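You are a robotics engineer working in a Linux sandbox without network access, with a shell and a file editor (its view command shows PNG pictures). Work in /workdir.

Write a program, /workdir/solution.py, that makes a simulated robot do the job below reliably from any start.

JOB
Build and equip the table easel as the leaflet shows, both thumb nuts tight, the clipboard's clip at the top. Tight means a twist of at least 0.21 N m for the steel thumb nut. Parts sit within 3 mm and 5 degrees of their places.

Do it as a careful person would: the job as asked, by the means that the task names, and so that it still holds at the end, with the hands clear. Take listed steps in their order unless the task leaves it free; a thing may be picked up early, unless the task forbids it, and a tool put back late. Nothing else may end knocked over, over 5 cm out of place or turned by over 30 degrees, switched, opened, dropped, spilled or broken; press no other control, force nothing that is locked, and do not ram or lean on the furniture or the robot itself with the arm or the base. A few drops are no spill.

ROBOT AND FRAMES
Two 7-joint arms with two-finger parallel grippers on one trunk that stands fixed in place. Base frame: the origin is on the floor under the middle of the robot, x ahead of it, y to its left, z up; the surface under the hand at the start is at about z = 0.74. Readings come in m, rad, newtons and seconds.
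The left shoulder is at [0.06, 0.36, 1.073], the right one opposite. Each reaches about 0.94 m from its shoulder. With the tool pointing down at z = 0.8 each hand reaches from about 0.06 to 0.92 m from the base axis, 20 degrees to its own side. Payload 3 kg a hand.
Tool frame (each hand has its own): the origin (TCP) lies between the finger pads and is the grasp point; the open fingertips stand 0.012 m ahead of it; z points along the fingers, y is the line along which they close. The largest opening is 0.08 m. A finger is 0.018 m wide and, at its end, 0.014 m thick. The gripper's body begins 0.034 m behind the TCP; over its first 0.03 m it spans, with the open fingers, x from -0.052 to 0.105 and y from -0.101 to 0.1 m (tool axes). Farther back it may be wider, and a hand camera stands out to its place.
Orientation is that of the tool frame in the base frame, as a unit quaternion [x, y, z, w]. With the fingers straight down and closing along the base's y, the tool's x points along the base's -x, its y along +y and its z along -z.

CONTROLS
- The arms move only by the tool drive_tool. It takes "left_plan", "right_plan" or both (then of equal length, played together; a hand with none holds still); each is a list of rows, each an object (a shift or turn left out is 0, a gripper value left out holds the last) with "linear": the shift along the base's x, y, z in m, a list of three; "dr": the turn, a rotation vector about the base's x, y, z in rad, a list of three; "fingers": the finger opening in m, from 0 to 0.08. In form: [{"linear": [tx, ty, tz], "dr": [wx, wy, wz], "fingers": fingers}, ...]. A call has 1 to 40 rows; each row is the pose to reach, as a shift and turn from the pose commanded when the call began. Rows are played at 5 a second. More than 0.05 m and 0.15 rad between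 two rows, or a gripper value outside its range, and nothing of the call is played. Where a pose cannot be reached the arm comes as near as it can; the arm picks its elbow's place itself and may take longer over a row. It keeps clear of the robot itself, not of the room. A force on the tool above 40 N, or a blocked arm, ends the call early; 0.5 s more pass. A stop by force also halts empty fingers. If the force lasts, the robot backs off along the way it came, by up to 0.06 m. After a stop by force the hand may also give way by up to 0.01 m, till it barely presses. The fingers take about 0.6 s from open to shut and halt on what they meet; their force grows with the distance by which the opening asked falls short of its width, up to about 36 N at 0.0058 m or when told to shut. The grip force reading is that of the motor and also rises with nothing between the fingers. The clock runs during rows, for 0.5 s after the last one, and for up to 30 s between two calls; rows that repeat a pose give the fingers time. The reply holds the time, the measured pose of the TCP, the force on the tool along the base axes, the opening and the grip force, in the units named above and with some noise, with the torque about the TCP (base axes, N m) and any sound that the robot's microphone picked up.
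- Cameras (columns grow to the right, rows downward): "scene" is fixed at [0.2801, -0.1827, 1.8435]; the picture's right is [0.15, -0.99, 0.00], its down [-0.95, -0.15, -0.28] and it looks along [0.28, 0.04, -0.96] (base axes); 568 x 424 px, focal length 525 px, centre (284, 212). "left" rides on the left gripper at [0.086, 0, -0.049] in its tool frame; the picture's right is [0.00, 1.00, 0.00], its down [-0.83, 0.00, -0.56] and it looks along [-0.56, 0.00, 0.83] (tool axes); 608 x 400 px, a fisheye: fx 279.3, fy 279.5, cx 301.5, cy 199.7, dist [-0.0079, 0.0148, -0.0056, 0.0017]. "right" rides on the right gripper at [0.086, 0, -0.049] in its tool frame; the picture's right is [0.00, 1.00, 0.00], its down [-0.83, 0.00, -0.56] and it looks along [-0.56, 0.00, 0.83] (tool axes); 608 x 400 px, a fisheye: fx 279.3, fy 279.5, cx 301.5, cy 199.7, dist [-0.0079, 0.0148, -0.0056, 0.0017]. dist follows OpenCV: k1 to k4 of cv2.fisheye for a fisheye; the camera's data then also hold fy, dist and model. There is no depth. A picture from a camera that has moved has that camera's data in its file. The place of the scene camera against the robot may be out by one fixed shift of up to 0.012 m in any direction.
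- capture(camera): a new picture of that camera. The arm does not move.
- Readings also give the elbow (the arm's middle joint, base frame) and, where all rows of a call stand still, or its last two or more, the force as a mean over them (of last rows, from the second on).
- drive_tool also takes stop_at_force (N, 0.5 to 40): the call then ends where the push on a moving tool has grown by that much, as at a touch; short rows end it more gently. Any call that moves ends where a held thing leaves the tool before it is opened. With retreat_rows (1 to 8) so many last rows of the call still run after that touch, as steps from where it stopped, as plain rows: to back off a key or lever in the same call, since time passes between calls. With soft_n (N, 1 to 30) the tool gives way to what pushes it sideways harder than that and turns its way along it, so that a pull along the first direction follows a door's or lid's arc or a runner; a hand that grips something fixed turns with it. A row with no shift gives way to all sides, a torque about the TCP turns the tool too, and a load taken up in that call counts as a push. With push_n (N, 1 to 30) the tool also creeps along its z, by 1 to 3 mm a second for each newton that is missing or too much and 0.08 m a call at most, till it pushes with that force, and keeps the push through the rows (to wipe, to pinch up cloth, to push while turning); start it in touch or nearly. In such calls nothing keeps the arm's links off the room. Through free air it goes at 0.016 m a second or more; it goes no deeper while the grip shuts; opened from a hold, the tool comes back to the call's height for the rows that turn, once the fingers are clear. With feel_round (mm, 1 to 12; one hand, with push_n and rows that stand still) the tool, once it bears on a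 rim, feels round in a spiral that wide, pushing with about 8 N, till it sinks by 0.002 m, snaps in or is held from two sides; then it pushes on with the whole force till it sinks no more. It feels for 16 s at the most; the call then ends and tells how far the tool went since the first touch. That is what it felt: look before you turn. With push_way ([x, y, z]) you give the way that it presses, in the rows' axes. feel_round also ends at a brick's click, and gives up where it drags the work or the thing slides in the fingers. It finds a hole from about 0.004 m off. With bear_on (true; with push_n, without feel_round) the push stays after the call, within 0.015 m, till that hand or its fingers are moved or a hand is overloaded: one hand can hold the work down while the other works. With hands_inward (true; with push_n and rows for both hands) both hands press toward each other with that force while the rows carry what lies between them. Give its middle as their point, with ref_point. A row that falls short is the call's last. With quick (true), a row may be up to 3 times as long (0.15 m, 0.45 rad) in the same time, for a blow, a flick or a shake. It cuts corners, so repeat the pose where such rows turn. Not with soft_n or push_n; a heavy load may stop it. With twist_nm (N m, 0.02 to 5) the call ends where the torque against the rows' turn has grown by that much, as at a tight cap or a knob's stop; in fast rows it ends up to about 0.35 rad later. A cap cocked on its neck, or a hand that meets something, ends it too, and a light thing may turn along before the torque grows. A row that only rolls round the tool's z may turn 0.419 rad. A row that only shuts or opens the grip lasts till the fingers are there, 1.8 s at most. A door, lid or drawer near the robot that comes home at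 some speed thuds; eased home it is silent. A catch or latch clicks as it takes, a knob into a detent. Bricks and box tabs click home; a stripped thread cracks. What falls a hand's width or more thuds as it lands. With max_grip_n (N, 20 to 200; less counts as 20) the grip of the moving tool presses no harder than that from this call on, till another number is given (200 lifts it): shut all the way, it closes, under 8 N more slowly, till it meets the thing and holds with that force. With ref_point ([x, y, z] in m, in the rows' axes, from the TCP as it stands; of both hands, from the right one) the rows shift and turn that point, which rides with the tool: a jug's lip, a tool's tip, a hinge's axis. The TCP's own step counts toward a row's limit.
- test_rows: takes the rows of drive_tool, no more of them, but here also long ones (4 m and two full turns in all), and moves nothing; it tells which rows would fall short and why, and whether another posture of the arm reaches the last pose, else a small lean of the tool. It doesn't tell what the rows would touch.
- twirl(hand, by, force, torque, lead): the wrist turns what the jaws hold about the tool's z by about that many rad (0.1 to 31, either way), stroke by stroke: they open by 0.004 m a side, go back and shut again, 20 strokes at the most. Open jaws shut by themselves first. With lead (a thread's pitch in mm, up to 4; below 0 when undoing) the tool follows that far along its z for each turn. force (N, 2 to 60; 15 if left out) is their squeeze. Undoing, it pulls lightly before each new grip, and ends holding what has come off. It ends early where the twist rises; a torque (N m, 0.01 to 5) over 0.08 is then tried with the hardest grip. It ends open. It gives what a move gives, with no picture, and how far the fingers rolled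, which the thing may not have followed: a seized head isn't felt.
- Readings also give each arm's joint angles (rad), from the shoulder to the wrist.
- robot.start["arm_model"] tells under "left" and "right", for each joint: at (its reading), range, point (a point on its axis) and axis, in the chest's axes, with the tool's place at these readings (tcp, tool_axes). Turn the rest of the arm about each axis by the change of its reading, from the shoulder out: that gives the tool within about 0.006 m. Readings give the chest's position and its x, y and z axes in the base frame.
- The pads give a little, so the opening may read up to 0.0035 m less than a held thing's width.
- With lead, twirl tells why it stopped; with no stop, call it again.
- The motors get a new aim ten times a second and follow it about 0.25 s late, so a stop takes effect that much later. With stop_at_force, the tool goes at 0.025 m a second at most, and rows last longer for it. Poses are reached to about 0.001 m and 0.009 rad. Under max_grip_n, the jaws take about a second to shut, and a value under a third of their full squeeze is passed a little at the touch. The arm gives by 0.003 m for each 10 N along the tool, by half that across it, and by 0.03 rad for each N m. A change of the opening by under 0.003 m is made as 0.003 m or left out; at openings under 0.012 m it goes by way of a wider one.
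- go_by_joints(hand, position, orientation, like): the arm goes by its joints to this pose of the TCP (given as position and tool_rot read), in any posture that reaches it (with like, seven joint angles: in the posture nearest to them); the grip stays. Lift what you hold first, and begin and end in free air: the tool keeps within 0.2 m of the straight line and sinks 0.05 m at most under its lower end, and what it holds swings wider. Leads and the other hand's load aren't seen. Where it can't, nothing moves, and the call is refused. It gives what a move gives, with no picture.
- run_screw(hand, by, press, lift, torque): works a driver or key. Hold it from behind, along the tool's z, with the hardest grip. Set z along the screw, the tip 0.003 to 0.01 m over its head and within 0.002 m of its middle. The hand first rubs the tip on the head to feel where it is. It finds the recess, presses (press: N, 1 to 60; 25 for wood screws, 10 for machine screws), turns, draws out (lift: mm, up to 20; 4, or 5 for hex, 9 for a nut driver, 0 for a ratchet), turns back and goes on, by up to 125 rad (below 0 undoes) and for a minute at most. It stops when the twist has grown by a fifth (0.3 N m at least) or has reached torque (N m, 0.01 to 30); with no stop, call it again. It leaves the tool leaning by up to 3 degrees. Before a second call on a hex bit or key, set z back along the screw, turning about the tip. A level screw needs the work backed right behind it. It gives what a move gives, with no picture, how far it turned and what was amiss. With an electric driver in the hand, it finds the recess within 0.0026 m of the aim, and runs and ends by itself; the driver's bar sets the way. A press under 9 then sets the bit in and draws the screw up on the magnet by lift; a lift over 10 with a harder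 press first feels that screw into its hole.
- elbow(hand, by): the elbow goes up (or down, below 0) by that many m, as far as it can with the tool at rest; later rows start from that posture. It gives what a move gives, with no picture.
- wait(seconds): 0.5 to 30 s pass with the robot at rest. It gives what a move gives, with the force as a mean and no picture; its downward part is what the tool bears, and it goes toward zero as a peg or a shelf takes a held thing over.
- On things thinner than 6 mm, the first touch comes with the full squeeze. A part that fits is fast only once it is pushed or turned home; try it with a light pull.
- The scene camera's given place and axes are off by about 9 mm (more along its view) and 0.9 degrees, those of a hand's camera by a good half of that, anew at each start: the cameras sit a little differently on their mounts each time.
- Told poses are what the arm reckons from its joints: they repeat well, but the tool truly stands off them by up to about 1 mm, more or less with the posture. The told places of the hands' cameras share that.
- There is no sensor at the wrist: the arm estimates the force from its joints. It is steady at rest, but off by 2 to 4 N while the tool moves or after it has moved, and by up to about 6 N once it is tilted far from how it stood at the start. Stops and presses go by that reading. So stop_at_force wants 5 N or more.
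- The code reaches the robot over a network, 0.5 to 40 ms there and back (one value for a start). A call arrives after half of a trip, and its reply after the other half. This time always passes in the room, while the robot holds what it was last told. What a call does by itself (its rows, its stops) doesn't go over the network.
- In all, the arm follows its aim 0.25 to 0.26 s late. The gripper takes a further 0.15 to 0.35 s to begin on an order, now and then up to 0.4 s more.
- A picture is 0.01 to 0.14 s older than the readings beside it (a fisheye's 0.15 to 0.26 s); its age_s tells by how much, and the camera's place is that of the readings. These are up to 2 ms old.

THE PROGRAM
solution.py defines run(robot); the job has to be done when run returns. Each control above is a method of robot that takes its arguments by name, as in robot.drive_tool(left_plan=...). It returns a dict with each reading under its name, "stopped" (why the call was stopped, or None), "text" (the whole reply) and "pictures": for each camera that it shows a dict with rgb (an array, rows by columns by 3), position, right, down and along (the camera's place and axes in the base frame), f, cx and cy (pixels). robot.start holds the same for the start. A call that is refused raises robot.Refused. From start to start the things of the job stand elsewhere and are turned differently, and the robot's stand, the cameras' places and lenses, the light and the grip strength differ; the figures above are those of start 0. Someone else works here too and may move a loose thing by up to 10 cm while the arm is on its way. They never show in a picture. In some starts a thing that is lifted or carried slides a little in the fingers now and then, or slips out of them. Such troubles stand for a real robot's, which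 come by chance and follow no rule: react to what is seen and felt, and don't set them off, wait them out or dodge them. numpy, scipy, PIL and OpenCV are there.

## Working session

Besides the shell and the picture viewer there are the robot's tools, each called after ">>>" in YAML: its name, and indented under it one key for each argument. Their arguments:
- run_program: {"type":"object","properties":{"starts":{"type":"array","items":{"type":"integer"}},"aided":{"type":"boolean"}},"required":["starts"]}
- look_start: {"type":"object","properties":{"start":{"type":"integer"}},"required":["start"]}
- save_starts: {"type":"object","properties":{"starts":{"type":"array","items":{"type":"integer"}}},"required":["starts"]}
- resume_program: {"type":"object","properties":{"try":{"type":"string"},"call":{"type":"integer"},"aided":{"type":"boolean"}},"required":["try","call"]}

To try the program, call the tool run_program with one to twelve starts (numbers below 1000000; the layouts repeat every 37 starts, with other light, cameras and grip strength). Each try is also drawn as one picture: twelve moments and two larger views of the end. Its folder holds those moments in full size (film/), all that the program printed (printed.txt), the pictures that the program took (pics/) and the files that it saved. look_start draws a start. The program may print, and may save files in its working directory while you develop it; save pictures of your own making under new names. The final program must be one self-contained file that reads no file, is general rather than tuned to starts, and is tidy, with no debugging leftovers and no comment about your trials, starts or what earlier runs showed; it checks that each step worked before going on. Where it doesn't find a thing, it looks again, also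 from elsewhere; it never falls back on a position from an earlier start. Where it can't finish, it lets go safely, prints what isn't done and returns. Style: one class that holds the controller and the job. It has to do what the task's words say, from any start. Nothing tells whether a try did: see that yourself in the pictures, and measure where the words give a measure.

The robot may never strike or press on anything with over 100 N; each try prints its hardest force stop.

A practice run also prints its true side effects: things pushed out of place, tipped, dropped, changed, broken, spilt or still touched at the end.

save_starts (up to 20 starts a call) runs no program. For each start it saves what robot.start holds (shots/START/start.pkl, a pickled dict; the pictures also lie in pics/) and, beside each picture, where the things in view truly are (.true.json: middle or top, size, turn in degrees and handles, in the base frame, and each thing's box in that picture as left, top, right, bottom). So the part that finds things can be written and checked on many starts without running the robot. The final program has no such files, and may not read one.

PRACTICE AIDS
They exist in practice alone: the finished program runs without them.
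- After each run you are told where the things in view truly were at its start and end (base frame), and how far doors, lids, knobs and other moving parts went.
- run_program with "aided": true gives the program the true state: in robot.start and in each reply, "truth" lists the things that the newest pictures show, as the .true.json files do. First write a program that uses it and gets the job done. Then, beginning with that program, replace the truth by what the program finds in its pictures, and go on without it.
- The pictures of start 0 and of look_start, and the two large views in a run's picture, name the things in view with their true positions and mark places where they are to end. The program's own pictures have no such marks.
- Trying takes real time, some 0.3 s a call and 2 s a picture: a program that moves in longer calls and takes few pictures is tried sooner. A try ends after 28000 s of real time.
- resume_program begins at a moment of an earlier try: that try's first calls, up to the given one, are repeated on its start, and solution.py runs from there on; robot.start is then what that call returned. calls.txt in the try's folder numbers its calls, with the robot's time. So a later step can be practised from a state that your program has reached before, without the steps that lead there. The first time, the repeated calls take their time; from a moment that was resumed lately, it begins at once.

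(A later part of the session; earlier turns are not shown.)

```bash
cd /workdir && cat src/e_control.py
```

```text
# ---------------------------------------------------------------- the robot and its job

class EaselJob:
    """Drives the robot, keeps track of the parts and builds the easel.

    A step that fails raises RuntimeError with the reason.
    """

    def __init__(self, robot):
        self.robot = robot
        start = robot.start
        self.arms = []
        for name, side in (("left", 1), ("right", -1)):
            shoulder = start["chest position"] + np.array(start["arm_model"][name]["point"][0]) @ start["chest axes"]
            self.arms.append(Record(name=name, side=side, shoulder=shoulder, load=None, parked=False))
        self.note(start)
        for arm in self.arms:
            arm.mount = inv(arm.tool) @ make_view(start["pictures"][arm.name]).T
        self.stand = self.plate = None
        self.things, self.lost, self.tight = [], [], set()
        self.ready, self.restored = False, 0

    # ------------------------------------------------------------ moving

    def note(self, reply):
        for arm in self.arms:
            rotation = Rotation.from_quat(reply[arm.name + "_tool_rot"]).as_matrix()
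            arm.tool = pose(reply[arm.name + "_position"], rotation)
            arm.opening = reply[arm.name + "_gripper_width"]
            arm.force = np.array(reply[arm.name + "_wrist_force"])
            arm.moment = np.array(reply[arm.name + "_moment"])
            if arm.load:
                arm.load.T = arm.tool @ arm.load.in_hand
        return reply

    def drive(self, arm, poses, fingers=None, **options):
        """Plays the poses as rows.  Gives the reason if the arm was stopped."""
        origin, arm.parked = arm.tool, False
        while poses:
            rows = []
            for T in poses[:40]:
                rotation = untwist(T @ inv(origin))[3:]
                if norm(rotation) > 2.9:
                    break
                rows.append({"linear": (T - origin)[:3, 3].tolist(), "dr": rotation.tolist()})
            if fingers is not None:
                rows[0]["fingers"] = float(np.clip(fingers, 0, OPEN))
            reply = self.note(self.robot.drive_tool(**{arm.name + "_plan": rows}, **options))
            origin, poses, fingers = poses[len(rows) - 1], poses[len(rows):], None
            if arm.load and ("left the tool" in str(reply["stopped"]) or arm.opening < arm.load.width - 4 * MM):
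                thing, arm.load = arm.load, None
                self.forget(thing)
                self.go(arm, shift(z=0.03) @ arm.tool, stride=0.01, fingers=thing.width + 0.01)
                raise RuntimeError(f"the {thing.kind} slipped out of the fingers")
            if reply["stopped"]:
                return reply["stopped"]
            if any("out of reach" in key for key in reply):
                return "out of reach"
        return None

    def go(self, arm, *goals, stride=0.04, rest=2, **options):
        """Goes through the goals in straight lines and comes to rest."""
        poses, start = [], arm.tool
        for goal in goals:
            poses += between(arm, start, goal, stride) + [goal]
            start = goal
        return self.drive(arm, poses + [start] * (rest - 1), **options)

    def set_fingers(self, arm, opening, **options):
        self.drive(arm, [arm.tool] * 3, opening, **options)

    def solids(self, *without):
        """All that stands in the way, but for the things named and those in the hands."""
        skip = {id(thing) for thing in (*without, *(arm.load for arm in self.arms))}
        placed = [s for thing in self.things if id(thing) not in skip for s in moved(thing.T, SHAPES[thing.kind].solids)]
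        return moved(self.stand, STAND.solids + [TABLE_TOP]) + moved(self.plate, PLATE.solids) + placed

    def gap(self, arm, T, opening, solids):
        """What the hand and its load have to spare at a pose."""
        room = leeway(arm, T, opening, solids)
        return min(room, distance(SHAPES[arm.load.kind], T @ arm.load.in_hand, solids)) if arm.load else room

    def skim(self, arm, way, level, opening, solids):
        """The way between its two ends, raised to the level and over all that lies beneath; None if that isn't free or in reach."""
        ends = [(T, self.gap(arm, T, opening, solids) - 0.5 * MM) for T in (way[0], way[-1])]

        def apart(T, end):
            return norm((T - end)[:3, 3]) + 0.1 * norm(untwist(T @ inv(end))[3:])

        def free(T, margin):
            return self.gap(arm, T, opening, solids) >= min(margin, *(room + 0.1 * apart(T, end) for end, room in ends))

        flat, heights = [shift(z=-T[2, 3]) @ T for T in way], []
        for T in flat:
            low, high = level, level if free(shift(z=level) @ T, 8 * MM) else level + 0.192
            while high - low > 4 * MM:
                middle = (low + high) / 2
                low, high = (low, middle) if free(shift(z=middle) @ T, 8 * MM) else (middle, high)
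            heights.append(high)
        heights[0], heights[-1] = max(heights[0], way[0][2, 3]), max(heights[-1], way[-1][2, 3])
        steps_apart = np.abs(np.subtract.outer(*[np.arange(len(way))] * 2))
        heights = np.max(np.array(heights) - 0.018 * np.maximum(steps_apart - 1, 0), 1)
        corners = [way[0]] + [shift(z=z) @ T for z, T in zip(heights, flat)] + [way[-1]]
        dense = [T for A, B in zip(corners, corners[1:]) if apart(A, B) > 1e-6 for T in between(arm, A, B, 0.012, 0.065)]
        inner = [T for T in dense if min(apart(T, end) for end, _ in ends) > 0.02]
        if all(np.isfinite(strain(arm, T)) and free(T, 2 * MM) for T in inner):
            return dense or [way[-1]]
        return None

    def route(self, arm, goal, opening):
        """A free way to the goal: for an empty hand well above the table, for a load as low as can be."""
        solids, start = self.solids(), arm.tool
        lower, higher = sorted((start[2, 3], goal[2, 3]))
        span = norm((goal - start)[:2, 3])
        levels = [lower] if arm.load else [max(higher, min(self.stand[2, 3] + 0.1, higher + 0.2 * span)), lower]
        for back in (0, 0.04, 0.1, 0.2):
            for level in levels:
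                found = []
                for share in (0.5, 0.9, 0.1) if arm.load else (0.5,):
                    middle = blend(arm, start, goal, 0.5, share)
                    middle[:2, 3] += back * unit((arm.shoulder - middle[:3, 3])[:2])
                    way = [start] + between(arm, start, middle, 0.012, 0.065) + between(arm, middle, goal, 0.012, 0.065)
                    found.append(self.skim(arm, way, level, opening, solids))
                if any(found):
                    return min(filter(None, found), key=lambda poses: sum(T[2, 3] - lower + 0.01 for T in poses))
        raise RuntimeError(f"the {arm.name} hand has no free way")

    def travel(self, arm, goal, fingers=None):
        """Takes a hand to a pose round all that is known, once the other hand is out of its way."""
        for other in self.arms:
            if other is not arm and not other.parked:
                self.park(other)
        self.follow(arm, goal, fingers)

    def follow(self, arm, goal, fingers=None):
        poses = self.route(arm, goal, arm.opening if fingers is None else max(fingers, arm.opening))
        stopped = self.drive(arm, thinned([arm.tool] + poses, 0.025 if arm.load else 0.045) + [goal] * 3, fingers)
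        if stopped:
            raise RuntimeError(f"the {arm.name} hand didn't arrive: {stopped}")

    def park(self, arm):
        self.follow(arm, tool_pose((0.44, 0.52 * arm.side, 1.0), -UP, 0))
        arm.parked = True

    # ------------------------------------------------------------ looking

    def look(self, arm):
        view = make_view(self.robot.capture(camera=arm.name)["pictures"][arm.name])
        view.tool, view.T = arm.tool, arm.tool @ arm.mount
        view.blinds = moved(arm.tool, finger_solids(arm.opening) + [PALM])
        return view

    def viewpoint(self, arms, target, distance, steep=0.7, unlike=()):
        """An arm and a pose from which its camera sees the target, from above rather, and not along the ways given."""
        solids, options = self.solids(), []
        for arm in arms:
            ray = arm.mount[:3, 2] + 0.15 * arm.mount[:3, 1]
            turns = np.array([turn(z=heading) @ turn(y=lean) @ DOWN for heading, lean in grid(np.arange(0, 360, 30), steps(36, 12)) * DEG])
            ways = turns[:, :3, :3] @ unit(ray)
            turns[:, :3, 3] = target - distance * ways - turns[:, :3, :3] @ arm.mount[:3, 3]
            cost = 2 * strain(arm, turns) + steep * np.arccos(-ways[:, 2].clip(-1, 1)) + np.arccos(-turns[:, 2, 2].clip(-1, 1))
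            cost += 0.05 * norm(turns - arm.tool, axis=(1, 2)) + 0.3 * arm.parked
            cost += sum(4 * np.maximum(0.7 - norm(ways - way, axis=1), 0) for way in unlike)
            options += [(c, arm, T) for c, T in zip(cost, turns) if np.isfinite(c)]
        for _, arm, T in sorted(options, key=lambda option: option[0]):
            blocked = hidden((T @ arm.mount)[:3, 3], target[None], [s for s in solids if clearance(target[None], [s]) > 3 * MM], 0)
            if not blocked[0] and self.gap(arm, T, OPEN, solids) > 8 * MM:
                return arm, T
        return None

    def look_at(self, target, distance, arms=None, **wishes):
        """A new view of the target; it comes from farther away if need be."""
        for extra in (0, 0.05, 0.12, 0.2):
            found = self.viewpoint(arms or self.arms, np.asarray(target), distance + extra, **wishes)
            if found:
                arm, T = found
                self.travel(arm, T, None if arm.load else OPEN)
                return self.look(arm)
        raise RuntimeError("a place is out of the cameras' reach")

    def find_kit(self):
        """Finds the plate from above, then the cameras' true places on the hands."""
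        kit = joined((np.eye(4), PLATE), *((T, SHAPES[kind]) for kind, T in RACKED))
        racked = kit.solids[len(PLATE.solids):]
        for x, y in ((0.46, 0.2), (0.54, 0.3), (0.42, 0.14)):
            views = []
            for arm in self.arms:
                self.go(arm, tool_pose((x, y * arm.side, 1.06), -UP, -0.25 * arm.side), rest=3, fingers=OPEN)
            for arm in self.arms:
                views.append(self.look(arm))
                self.find_fingertips(arm, views[-1])
            guess = plate_guess(views, 0.765)
            poses = search(views, kit, [guess @ turn(z=a) for a in steps(12, 1.5) * DEG], grid(*[steps(0.06, 0.005)] * 2, [0]), width=2)
            found = best_fit(views, kit, poses, (15, 15, 10, 0.3, 0.3, 2), reaches=(6, 4, 3, 2))
            if found.support > 0.45:
                break
        else:
            raise RuntimeError("the kit wasn't found")
        self.stand = self.plate = levelled(found.T)
        self.things = [Record(kind=kind, T=self.stand @ T, seat=None, joint=None) for kind, T in RACKED + [("leaflet", place(140, -70))]]
        results, seen = [], []
        for arm, view in zip(self.arms, views):
            target = apply(self.plate, (-0.02, 0.04 * arm.side - 0.04, 0))
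            shown = [view]
            for _ in range(2):
                shown.append(self.look_at(target, 0.24, [arm], unlike=[v.T[:3, 2] for v in shown[1:]]))
            results.append(calibrate(shown, self.plate, moved(self.plate, racked)))
            if results[-1].support < 0.6:
                raise RuntimeError(f"the {arm.name} camera couldn't be calibrated")
            arm.mount = results[-1].mount
            seen += shown
        change = levelled((results[0].T + results[1].T) / 2) @ inv(self.stand)
        self.stand = self.plate = change @ self.stand
        for thing in self.things:
            thing.T = change @ thing.T
        poses = [self.stand @ place(170, -70, 0, yaw) for yaw in steps(9, 1.5)]
        poses = search(seen, LEAFLET, poses, grid(steps(0.06, 0.004), steps(0.18, 0.004), [0]), self.solids(self.things[-1]), width=2)
        found = best_fit(seen, LEAFLET, poses, (10, 10, 0.5, 0.1, 0.3, 2), self.solids(self.things[-1]), (6, 4, 3, 2))
        if found.support > 0.5:
            self.things[-1].T = found.T
        self.ready = True

    def find_fingertips(self, arm, view):
        """Shifts the camera on its mount so that the fingertips are where it sees them."""
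        bare = Record(**{**vars(view), "blinds": []})
        poses = search([bare], FINGERTIPS, [arm.tool], grid(*[steps(0.021, 0.0015)] * 3), width=2)
        found = best_fit([bare], FINGERTIPS, poses, (3, 3, 3, 0.01, 0.01, 0.5))
        if found.support > 0.6:
            arm.mount = inv(found.T) @ view.T
            view.T = arm.tool @ arm.mount

    # ------------------------------------------------------------ finding loose parts

    def missing(self):
        wanted = [joint.kind for joint in JOINTS]
        return {kind for kind in wanted if wanted.count(kind) > sum(thing.kind == kind for thing in self.things)}

    def forget(self, thing):
        self.things = [other for other in self.things if other is not thing]
        self.lost.append(thing)

    def lay(self, thing, T):
        """Notes where a loose thing lies; on the plate it rides along."""
        seat = inv(self.plate) @ T
        rides = clearance(apply(seat, middle_of(thing.kind))[None] * (1, 1, 0), PLATE.solids[:1]) < MM
        thing.T, thing.seat, thing.joint = T, seat if rides else None, None

    def adopt(self, kind, found, views):
        """Takes a fit for a missing part if it is sure or if a closer look bears it out."""
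        def fits_in(T):
            others = [s for thing in self.things for s in moved(thing.T, SHAPES[thing.kind].solids)]
            middle = apply(T, middle_of(kind))
            return clearance(middle[None], others) > 2 * MM and clearance(middle[None], self.solids()) > -2 * MM

        if kind not in self.missing() or found.support < 0.55 or not fits_in(found.T):
            return
        spot = apply(found.T, middle_of(kind))
        views = showing(views, spot, self.solids())
        ways = [unit(spot - view.T[:3, 3]) for view in views]
        spread = max((angle_between(a, b) for a in ways for b in ways), default=0)
        if found.support < 0.88 or found.count < 30 or spread < 0.3 or found.T[2, 2] < 0.995:
            closer = []
            for _ in range(2):
                closer.append(self.look_at(spot, 0.16 if kind in ROUND else 0.22, unlike=[view.T[:3, 2] for view in closer]))
                found = (identify(kind, spot, closer, self.solids(), span=8 * MM) if kind in ROUND
                         else fit(closer, SHAPES[kind], found.T, (4, 4, 4, 5, 5, 3), self.solids(), (6, 4, 3, 2, 1.5)))
                self.trace("closer " + kind, closer[0], SHAPES[kind], found, found.T, self.solids())
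                if found.support < 0.55:
                    return
            if found.support < 0.7 or found.count < 20 or not fits_in(found.T):
                return
        self.trace("found", kind, mm(inv(self.stand) @ found.T), round(found.support, 2), round(found.count))
        self.things.append(Record(kind=kind))
        self.lay(self.things[-1], found.T)

    def spot_parts(self, views):
        """Adds the missing parts that the views show: first those that stand upright."""
        for thing in self.lost:
            if thing.kind in self.missing() - ROUND:
                near = sorted(views, key=lambda view: norm((view.T - thing.T)[:3, 3]))[:2]
                for found in sorted(trace_long_part(thing, near, self.solids()), key=lambda found: -found.support)[:4]:
                    self.adopt(thing.kind, found, near)
        for may_tilt, least in ((False, 0.8), (True, 0.55)):
            solids, tried, fits = self.solids(), [], []
            patches = [patch for view in views for patch in strange_patches(view, solids, self.missing() & ROUND)]
            for patch in sorted(patches, key=lambda patch: patch.odds):
                earlier = [other.spot for other in tried if other.kind == patch.kind]
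                if len(earlier) < 14 and all(norm(spot - patch.spot) > 8 * MM for spot in earlier):
                    tried.append(patch)
                    fits.append((patch.kind, identify(patch.kind, patch.spot, showing(views, patch.spot, solids), solids, may_tilt)))
            for kind, found in sorted(fits, key=lambda item: -item[1].support * item[1].count / (item[1].count + 4))[:14]:
                if found.support > least:
                    self.adopt(kind, found, views)

    def find_missing(self):
        """Looks where lost parts were last, then over the whole mat and beyond it."""
        last = [apply(thing.T, middle_of(thing.kind)) for thing in self.lost]
        front = [(-120, -200), (-160, 0), (-150, 200), (-140, 400), (20, 277), (30, -230), (-150, -350)]
        wider = [(120, 420), (-120, 520), (100, 180), (-30, 0), (-210, 100), (-210, -100), (130, -200), (-120, -520), (60, -480)]
        for targets, distance in ((last, 0.2), (last, 0.28), (front, 0.26), (wider, 0.26), (front, 0.2)):
            views = []
            for target in targets if self.missing() else []:
                target = target if len(target) == 3 else apply(self.stand, np.array([*target, MAT]) * MM)
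                target = np.r_[target[:2], max(self.stand[2, 3] + MAT * MM, floor_under(target, self.solids()))]
                views.append(self.look_at(target, distance))
            if views:
                self.spot_parts(views)
        if self.missing():
            raise RuntimeError("not found: " + ", ".join(sorted(self.missing())))
        self.lost = []
```

```bash
cd /workdir && cat src/f_handle.py
```

```text
    # ------------------------------------------------------------ planning

    def jaws_for(self, arm, T, width, solids):
        """The widest useful opening with which the hand can come in to a grip, or None."""
        if all(leeway(arm, T @ shift(z=-back), width + 4 * MM, solids) >= 0 for back in (0, 0.012, 0.03)):
            for spare in (16 * MM, 10 * MM, 6 * MM):
                if all(leeway(arm, T @ shift(z=-back), width + spare, solids) >= 0 for back in (0, 0.012, 0.03)):
                    return width + spare
            return width + 4 * MM
        return None

    def plan(self, thing, goal, start=None, arms=None, without=()):
        """The easiest way for one hand to take a thing and set it down at a goal, or None.

        With a start the thing is taken as lying there.  If it is in a hand, that grip is kept.
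        """
        holder = next((arm for arm in self.arms if arm.load is thing and start is None), None)
        table = [Record(T=inv(thing.in_hand), width=holder.opening, cost=0)] if holder else GRIPS[thing.kind]
        poses = np.array([thing.T if start is None else start] + [goal @ S for S in alike(thing.kind)])
        tools = shift(z=1.5 * MM if holder else 0) @ poses[:, None] @ np.array([grip.T for grip in table])
        slant = np.arccos(-tools[..., 2, 2].clip(-1, 1))
        solids, options, known = self.solids(thing, *without), [], {}
        for arm in [holder] if holder else arms or self.arms:
            effort = strain(arm, tools) + strain(arm, shift(z=0.04) @ tools) + np.where(slant < 64 * DEG, 0.5 * slant ** 2, np.inf)
            total = effort[1:] + (0.1 * norm(tools[1:] - tools[0], axis=(2, 3)) if holder else effort[0])
            total += np.array([grip.cost for grip in table]) + 0.1 * arm.parked
            options += [(total[i, g], arm, i + 1, g) for i, g in np.argwhere(np.isfinite(total))]

        def jaws(arm, i, g):
            key = arm.name, (tools[i, g].round(5) + 0.0).tobytes()
            if key not in known:
                around = solids + moved(poses[i], SHAPES[thing.kind].solids) * (not holder)
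                known[key] = self.jaws_for(arm, tools[i, g], table[g].width, around)
            return known[key]

        for cost, arm, i, g in sorted(options, key=lambda option: option[0]):
            opening = holder.opening if holder else jaws(arm, 0, g)
            if opening and jaws(arm, i, g):
                return Record(cost=cost, thing=thing, arm=arm, grip=table[g], goal=poses[i], jaws=opening, release=jaws(arm, i, g))
        return None

    # ------------------------------------------------------------ measuring

    def in_view(self, *without):
        """All that can hide something from a camera."""
        held = [arm.load for arm in self.arms if arm.load and not any(arm.load is thing for thing in without)]
        return self.solids(*without) + [s for thing in held for s in moved(thing.T, SHAPES[thing.kind].solids)]

    def mounted(self, *names):
        """The parts that are in their joints: all, or those of the joints named."""
        return [thing for thing in self.things if thing.joint and (not names or thing.joint.name in names)]

    def set_plate(self, T):
        self.plate = T
        for thing in self.things:
            if thing.seat is not None:
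                thing.T = T @ thing.seat

    def measure_easel(self, view, spread=2.0):
        """Corrects the pose of the plate with all that is on it; looks for it nearby if it has been pushed."""
        parts = self.mounted()
        easel = joined((np.eye(4), PLATE), *((thing.seat, SHAPES[thing.kind]) for thing in parts))
        others = [s for s in self.in_view(*parts) if min(norm(s.middle - apply(self.plate, own.middle)) for own in PLATE.solids) > 1e-6]
        flat = shift(z=self.stand[2, 3] - self.plate[2, 3]) @ levelled(self.plate)
        spreads = spread, spread, 0.8, 0.2, 0.2, spread / 3
        found = fit([view], easel, self.plate, spreads, others, (3 * spread, 4, 2.5, 1.5), prior=flat)
        if found.support < 0.65:
            poses = [about(view.tool[:3, 3], turn(z=a)) @ flat for a in steps(12, 1) * DEG]
            poses = search([view], easel, poses, grid(*[steps(0.015, 0.0015)] * 2, [0]), others)
            found = max(found, best_fit([view], easel, poses, spreads, others, (5, 3, 2, 1.5)), key=lambda result: result.support)
        self.trace("easel", view, easel, found, self.plate, others)
        if found.support < 0.5:
            raise RuntimeError("the easel isn't seen where it was")
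        self.set_plate(found.T)

    def measure_load(self, arm, view):
        """Corrects the pose of a held part, which can slide and turn between the pads only."""
        thing = arm.load
        model, others, spread = joined((thing.in_hand, SHAPES[thing.kind])), self.in_view(thing), (2, 0.5, 1, 0.5, 3, 0.5)
        found = fit([view], model, arm.tool, spread, others, (6, 4, 2.5, 1.5))
        if found.support < 0.8:
            shifts = grid(steps(0.016, 0.001), [0], np.arange(-0.004, 0.016, 0.001)) @ arm.tool[:3, :3].T
            poses = search([view], model, [arm.tool @ turn(y=a) for a in steps(30, 3) * DEG], shifts, others, keep=5)
            slid = best_fit([view], model, poses, spread, others, (4, 2.5, 1.5))
            found = slid if slid.support > found.support + 0.08 and slid.count > found.count else found
        self.trace("load", view, model, found, arm.tool, others)
        if found.support < 0.5:
            raise RuntimeError(f"the {thing.kind} isn't seen in the hand")
        thing.T = found.T @ thing.in_hand
        thing.in_hand = inv(arm.tool) @ thing.T

    def measure_thing(self, thing, views, spread=(3, 3, 0.7, 0.7, 0.7, 2), reaches=(6, 4, 2.5, 1.5)):
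        """Corrects the pose of a thing.  Tells whether it was seen."""
        found = fit(views, SHAPES[thing.kind], thing.T, spread, self.in_view(thing), reaches)
        self.trace(thing.kind, views[0], SHAPES[thing.kind], found, thing.T, self.in_view(thing))
        if found.support > 0.6:
            thing.T = found.T
        return found.support > 0.6

    def check_place(self, thing, arm):
        """Makes sure that a loose thing lies where it is thought to be; else it counts as lost."""
        if not self.measure_thing(thing, [self.look(arm)]):
            self.forget(thing)
            raise RuntimeError(f"the {thing.kind} isn't where it was")
        self.lay(thing, thing.T)

    def seat_of(self, joint, like=None):
        """Where a joint's part belongs, given where its hosts are; of the equal poses the one most like that given."""
        seat = self.plate @ joint.seat
        hosts = self.mounted(*joint.hosts) if joint.hosts else []
        if hosts:
            offsets, pins = [], []
            for host in hosts:
                nominal = min((self.plate @ host.joint.seat @ S for S in alike(host.kind)), key=lambda T: norm(T - host.T))
                pins.append((0, host.joint.seat[1, 3], 0))
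                offsets.append(apply(inv(seat) @ host.T @ inv(nominal) @ seat, pins[-1]) - pins[-1])
            yaw = (offsets[-1][0] - offsets[0][0]) / (pins[0][1] - pins[-1][1]) if len(hosts) > 1 else 0
            seat = seat @ pose(np.mean(offsets, 0)) @ turn(z=yaw)
        if like is not None and joint.kind in ROUND:
            return seat @ turn(z=yaw_of(inv(seat) @ like))
        return seat if like is None else min((seat @ S for S in alike(joint.kind)), key=lambda T: norm(T - like))

    def measure_joint(self, joint, arm):
        """Measures the held part and its seat in one picture.  Gives the seat."""
        view = self.look(arm)
        self.measure_easel(view)
        for host in self.mounted(*joint.hosts) if joint.hosts else []:
            if self.measure_thing(host, [view], (0.6, 0.6, 0.3, 0.5, 0.2, 0.3), (4, 2.5, 1.5)):
                host.seat = inv(self.plate) @ host.T
        self.measure_load(arm, view)
        return self.seat_of(joint, arm.load.T)

    def sits_well(self, thing, joint, views):
        """Whether the views show a part in its joint, within the tolerances."""
        spread = (1, 1, 1, 1, 1, 1) if len(views) == 1 else (3, 3, 3, 5, 5, 3)
        seen = self.measure_thing(thing, views, spread)
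        error = untwist(inv(self.seat_of(joint, thing.T)) @ thing.T)
        self.trace("sits", error)
        if joint.kind == "nut":
            error[2] = max(0, error[2] - 3.5 * MM)
        return seen and norm(error[:3]) < 2.4 * MM and norm(error[3:]) < 4 * DEG

    def trace(self, *items):
        pass

    # ------------------------------------------------------------ handling

    def creep(self, arm, goal, force=6, stride=1.5 * MM):
        """Goes slowly to a pose.  Tells whether something stopped the hand."""
        return bool(self.go(arm, goal, stride=stride, rest=2, stop_at_force=force))

    def pick(self, plan):
        arm, grip, thing = plan.arm, plan.grip, plan.thing
        self.travel(arm, thing.T @ grip.T @ shift(z=-0.035), plan.jaws)
        self.check_place(thing, arm)
        goal = thing.T @ grip.T
        self.go(arm, goal @ shift(z=-0.028), rest=1)
        if self.creep(arm, goal, 8, 5 * MM) and norm((arm.tool - goal)[:3, 3]) > 2 * MM:
            self.go(arm, arm.tool @ shift(z=-0.035), stride=0.012)
            self.forget(thing)
            raise RuntimeError(f"the hand met something at the {thing.kind}")
        self.set_fingers(arm, 0, max_grip_n=grip.force)
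        if not -4.5 * MM < arm.opening - grip.width < 3 * MM:
            self.release(arm, plan.jaws)
            self.forget(thing)
            raise RuntimeError(f"the {thing.kind} wasn't caught")
        thing.in_hand = inv(arm.tool) @ thing.T
        thing.in_hand[1, 3] = inv(grip.T)[1, 3]
        arm.load, thing.seat, thing.width = thing, None, arm.opening
        self.go(arm, shift(z=0.018) @ arm.tool, stride=6 * MM, rest=3)
        self.measure_load(arm, self.look(arm))

    def aim(self, arm, goal):
        """The tool's pose that puts its load at a goal."""
        return goal @ inv(arm.load.in_hand)

    def release(self, arm, opening):
        arm.load = None
        self.set_fingers(arm, opening)
        self.go(arm, arm.tool @ shift(z=-0.035), stride=0.012, rest=3)

    def set_down(self, plan):
        """Puts the held thing on a free spot."""
        arm, thing = plan.arm, plan.thing
        self.travel(arm, self.aim(arm, shift(z=0.016) @ plan.goal))
        self.measure_load(arm, self.look(arm))
        self.go(arm, self.aim(arm, shift(z=0.008) @ plan.goal), stride=5 * MM, rest=1)
        self.creep(arm, self.aim(arm, shift(z=-0.5 * MM) @ plan.goal))
        self.release(arm, plan.release)
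        self.lay(thing, plan.goal)
        self.check_place(thing, arm)

    def insert(self, joint, plan):
        """Lowers the held part into its seat; where it catches on the rim it is felt in.

        The clipboard comes down a little short of the lip and is then slid against it.
        """
        arm, thing = plan.arm, plan.thing
        aside = shift(x=2.5 * MM if joint.kind == "clipboard" else 0)
        above = aside @ shift(z=joint.entry + 4 * MM)
        self.travel(arm, self.aim(arm, plan.goal @ above @ shift(z=3 * MM)))
        for _ in range(4):
            for _ in range(4):
                seat = self.measure_joint(joint, arm)
                error = untwist(inv(seat @ above) @ thing.T)
                self.trace("error", error)
                if norm(error[:2]) < 0.6 * MM and norm(error[3:]) < 0.7 * DEG and abs(error[2]) < 4 * MM:
                    break
                if norm(error[3:]) > 5 * DEG and not self.plan(thing, seat):
                    raise RuntimeError(f"the {thing.kind} has turned in the fingers")
                self.go(arm, self.aim(arm, seat @ above), stride=5 * MM, rest=3)
            for force in (6, 9):
                self.creep(arm, self.aim(arm, seat @ aside @ shift(z=-MM)), force)
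                self.trace("after", untwist(inv(seat) @ thing.T), arm.force)
                if (inv(seat) @ thing.T)[2, 3] < 1.8 * MM:
                    break
            else:
                self.drive(arm, [arm.tool] * 2, push_n=8, push_way=(-seat[:3, 2]).tolist(), feel_round=3)
                self.trace("felt", untwist(inv(seat) @ thing.T), self.robot.last["text"][-300:], arm.force)
            if joint.kind == "clipboard":
                self.go(arm, self.aim(arm, seat), stride=MM)
            seat = self.measure_joint(joint, arm)
            error = untwist(inv(seat) @ thing.T)
            self.trace("seated", error)
            if error[2] < (3.5 if joint.kind == "nut" else 2) * MM and norm(error[:2]) < 2.5 * MM and norm(error[3:]) < 3 * DEG:
                return seat
            self.go(arm, self.aim(arm, seat @ above @ shift(*error[:2], 2 * MM)), stride=4 * MM, rest=3)
        raise RuntimeError(f"the {joint.name} didn't go into its seat")

    def mount(self, joint, plan):
        """Puts a part into its joint and checks that it sits there."""
        arm, thing = plan.arm, plan.thing
        if not arm.load:
            self.pick(plan)
            plan = self.plan(thing, self.seat_of(joint))
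            if not plan:
                raise RuntimeError(f"the {thing.kind} doesn't lie well in the fingers")
        seat = self.insert(joint, plan)
        self.release(arm, plan.release)
        self.lay(thing, seat)
        views = [self.look(arm)]
        self.measure_easel(views[0])
        if not self.sits_well(thing, joint, views):
            views.insert(0, self.look_at(apply(thing.T, middle_of(thing.kind)), 0.17, unlike=[views[0].T[:3, 2]]))
            self.measure_easel(views[0])
            if not self.sits_well(thing, joint, views):
                self.forget(thing)
                raise RuntimeError(f"the {joint.name} doesn't sit well")
        thing.joint, thing.seat = joint, inv(self.plate) @ self.seat_of(joint, thing.T)

    # ------------------------------------------------------------ the nuts

    def stroke(self, arm, axis, solids):
        """The best run of tool poses, in the frame of a nut on an axis, through which a hand can turn it clockwise."""
        best = None
        for lean in (0, 5, -5, 10, -10):
            tools = np.array([place(yaw=-a) @ shift(z=NUT_GRIP) @ turn(y=lean * DEG) @ DOWN for a in np.arange(0, 720, 7.5)])
            effort = strain(arm, axis @ tools)
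            able = [np.isfinite(e) and leeway(arm, axis @ T, 36 * MM, solids) >= -MM for e, T in zip(effort[:48], tools)] * 2
            for first in range(48):
                count = (able[first:first + 23] + [False]).index(False)
                if count >= 8:
                    cost = 30 / count + effort[first:first + count].mean() + (lean / 7) ** 2
                    if not best or cost < best.cost:
                        best = Record(cost=cost, arm=arm, tools=tools[first:first + count])
        return best

    def tighten(self, nut):
        """Runs a nut down its stud stroke by stroke.

        It is tight once it stands on its washer and three strokes in a row have at once met a twist
        well above the one asked for, or once the pads have slipped round it for two turns.
        """
        stud = nut.joint.seat[:2, 3]
        plans = [self.stroke(arm, self.plate @ shift(*stud, NUT_SEAT), self.solids(nut)) for arm in self.arms]
        if not any(plans):
            raise RuntimeError(f"no hand can turn the {nut.joint.name}")
        plan = min(filter(None, plans), key=lambda plan: plan.cost)
        arm, height, firm, slipped, axis = plan.arm, nut.seat[2, 3], 0, 0.0, None
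        self.trace("stroke", arm.name, len(plan.tools), mm(plan.tools[0] @ DOWN))
        self.travel(arm, self.plate @ shift(*stud, height + 0.02) @ plan.tools[0], 36 * MM)
        for _ in range(70):
            view = self.look(arm)
            self.measure_easel(view)
            if not self.measure_thing(nut, [view], (0.3, 0.3, 0.7 if axis is not None else 2, 0.1, 0.1, 0), (5, 3, 2, 1.5)):
                self.release(arm, 36 * MM)
                if not self.sits_well(nut, nut.joint, [self.look(arm)]):
                    self.forget(nut)
                raise RuntimeError(f"the {nut.joint.name} isn't seen on its stud")
            height = np.clip((inv(self.plate) @ nut.T)[2, 3], NUT_SEAT, STUD_TOP * MM)
            nut.seat = shift(*stud, height)
            if height < NUT_SEAT + 1.5 * MM and (firm >= 3 or slipped > 4 * np.pi):
                break
            if axis is None or norm(apply(self.plate, (*stud, 0))[:2] - axis[:2, 3]) > 2 * MM:
                axis = self.plate @ shift(*stud) if axis is None else pose(apply(self.plate, (*stud, 0)), axis[:3, :3])
                self.go(arm, axis @ shift(z=height) @ plan.tools[0], stride=5 * MM)
            self.set_fingers(arm, 0, max_grip_n=200)
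            start = heading_of(arm, arm.tool)
            rows = [axis @ shift(z=max(NUT_SEAT, height - 0.5 * MM) - 0.02 * i * PITCH) @ T for i, T in enumerate(plan.tools[1:])]
            stopped = self.drive(arm, rows[:7] if firm else rows, twist_nm=0.42 if firm >= 2 else 0.3)
            turned = start - heading_of(arm, arm.tool)
            self.trace("turned", round(turned, 2), round(height / MM, 1), arm.moment[2], bool(stopped), firm, round(slipped, 1))
            firm = firm + 1 if stopped and turned < 0.8 else 0
            slipped += turned * (height < NUT_SEAT + 0.7 * MM)
            self.drive(arm, [arm.tool] * 2, 36 * MM)
            nut.seat = shift(*stud, max(NUT_SEAT, height - PITCH * turned / (2 * np.pi)))
            self.go(arm, axis @ shift(z=nut.seat[2, 3]) @ plan.tools[0], rest=3)
        else:
            raise RuntimeError(f"the {nut.joint.name} didn't get tight")
        self.tight.add(nut.joint.name)
        self.go(arm, shift(z=0.03) @ arm.tool, stride=0.01, rest=3)
```

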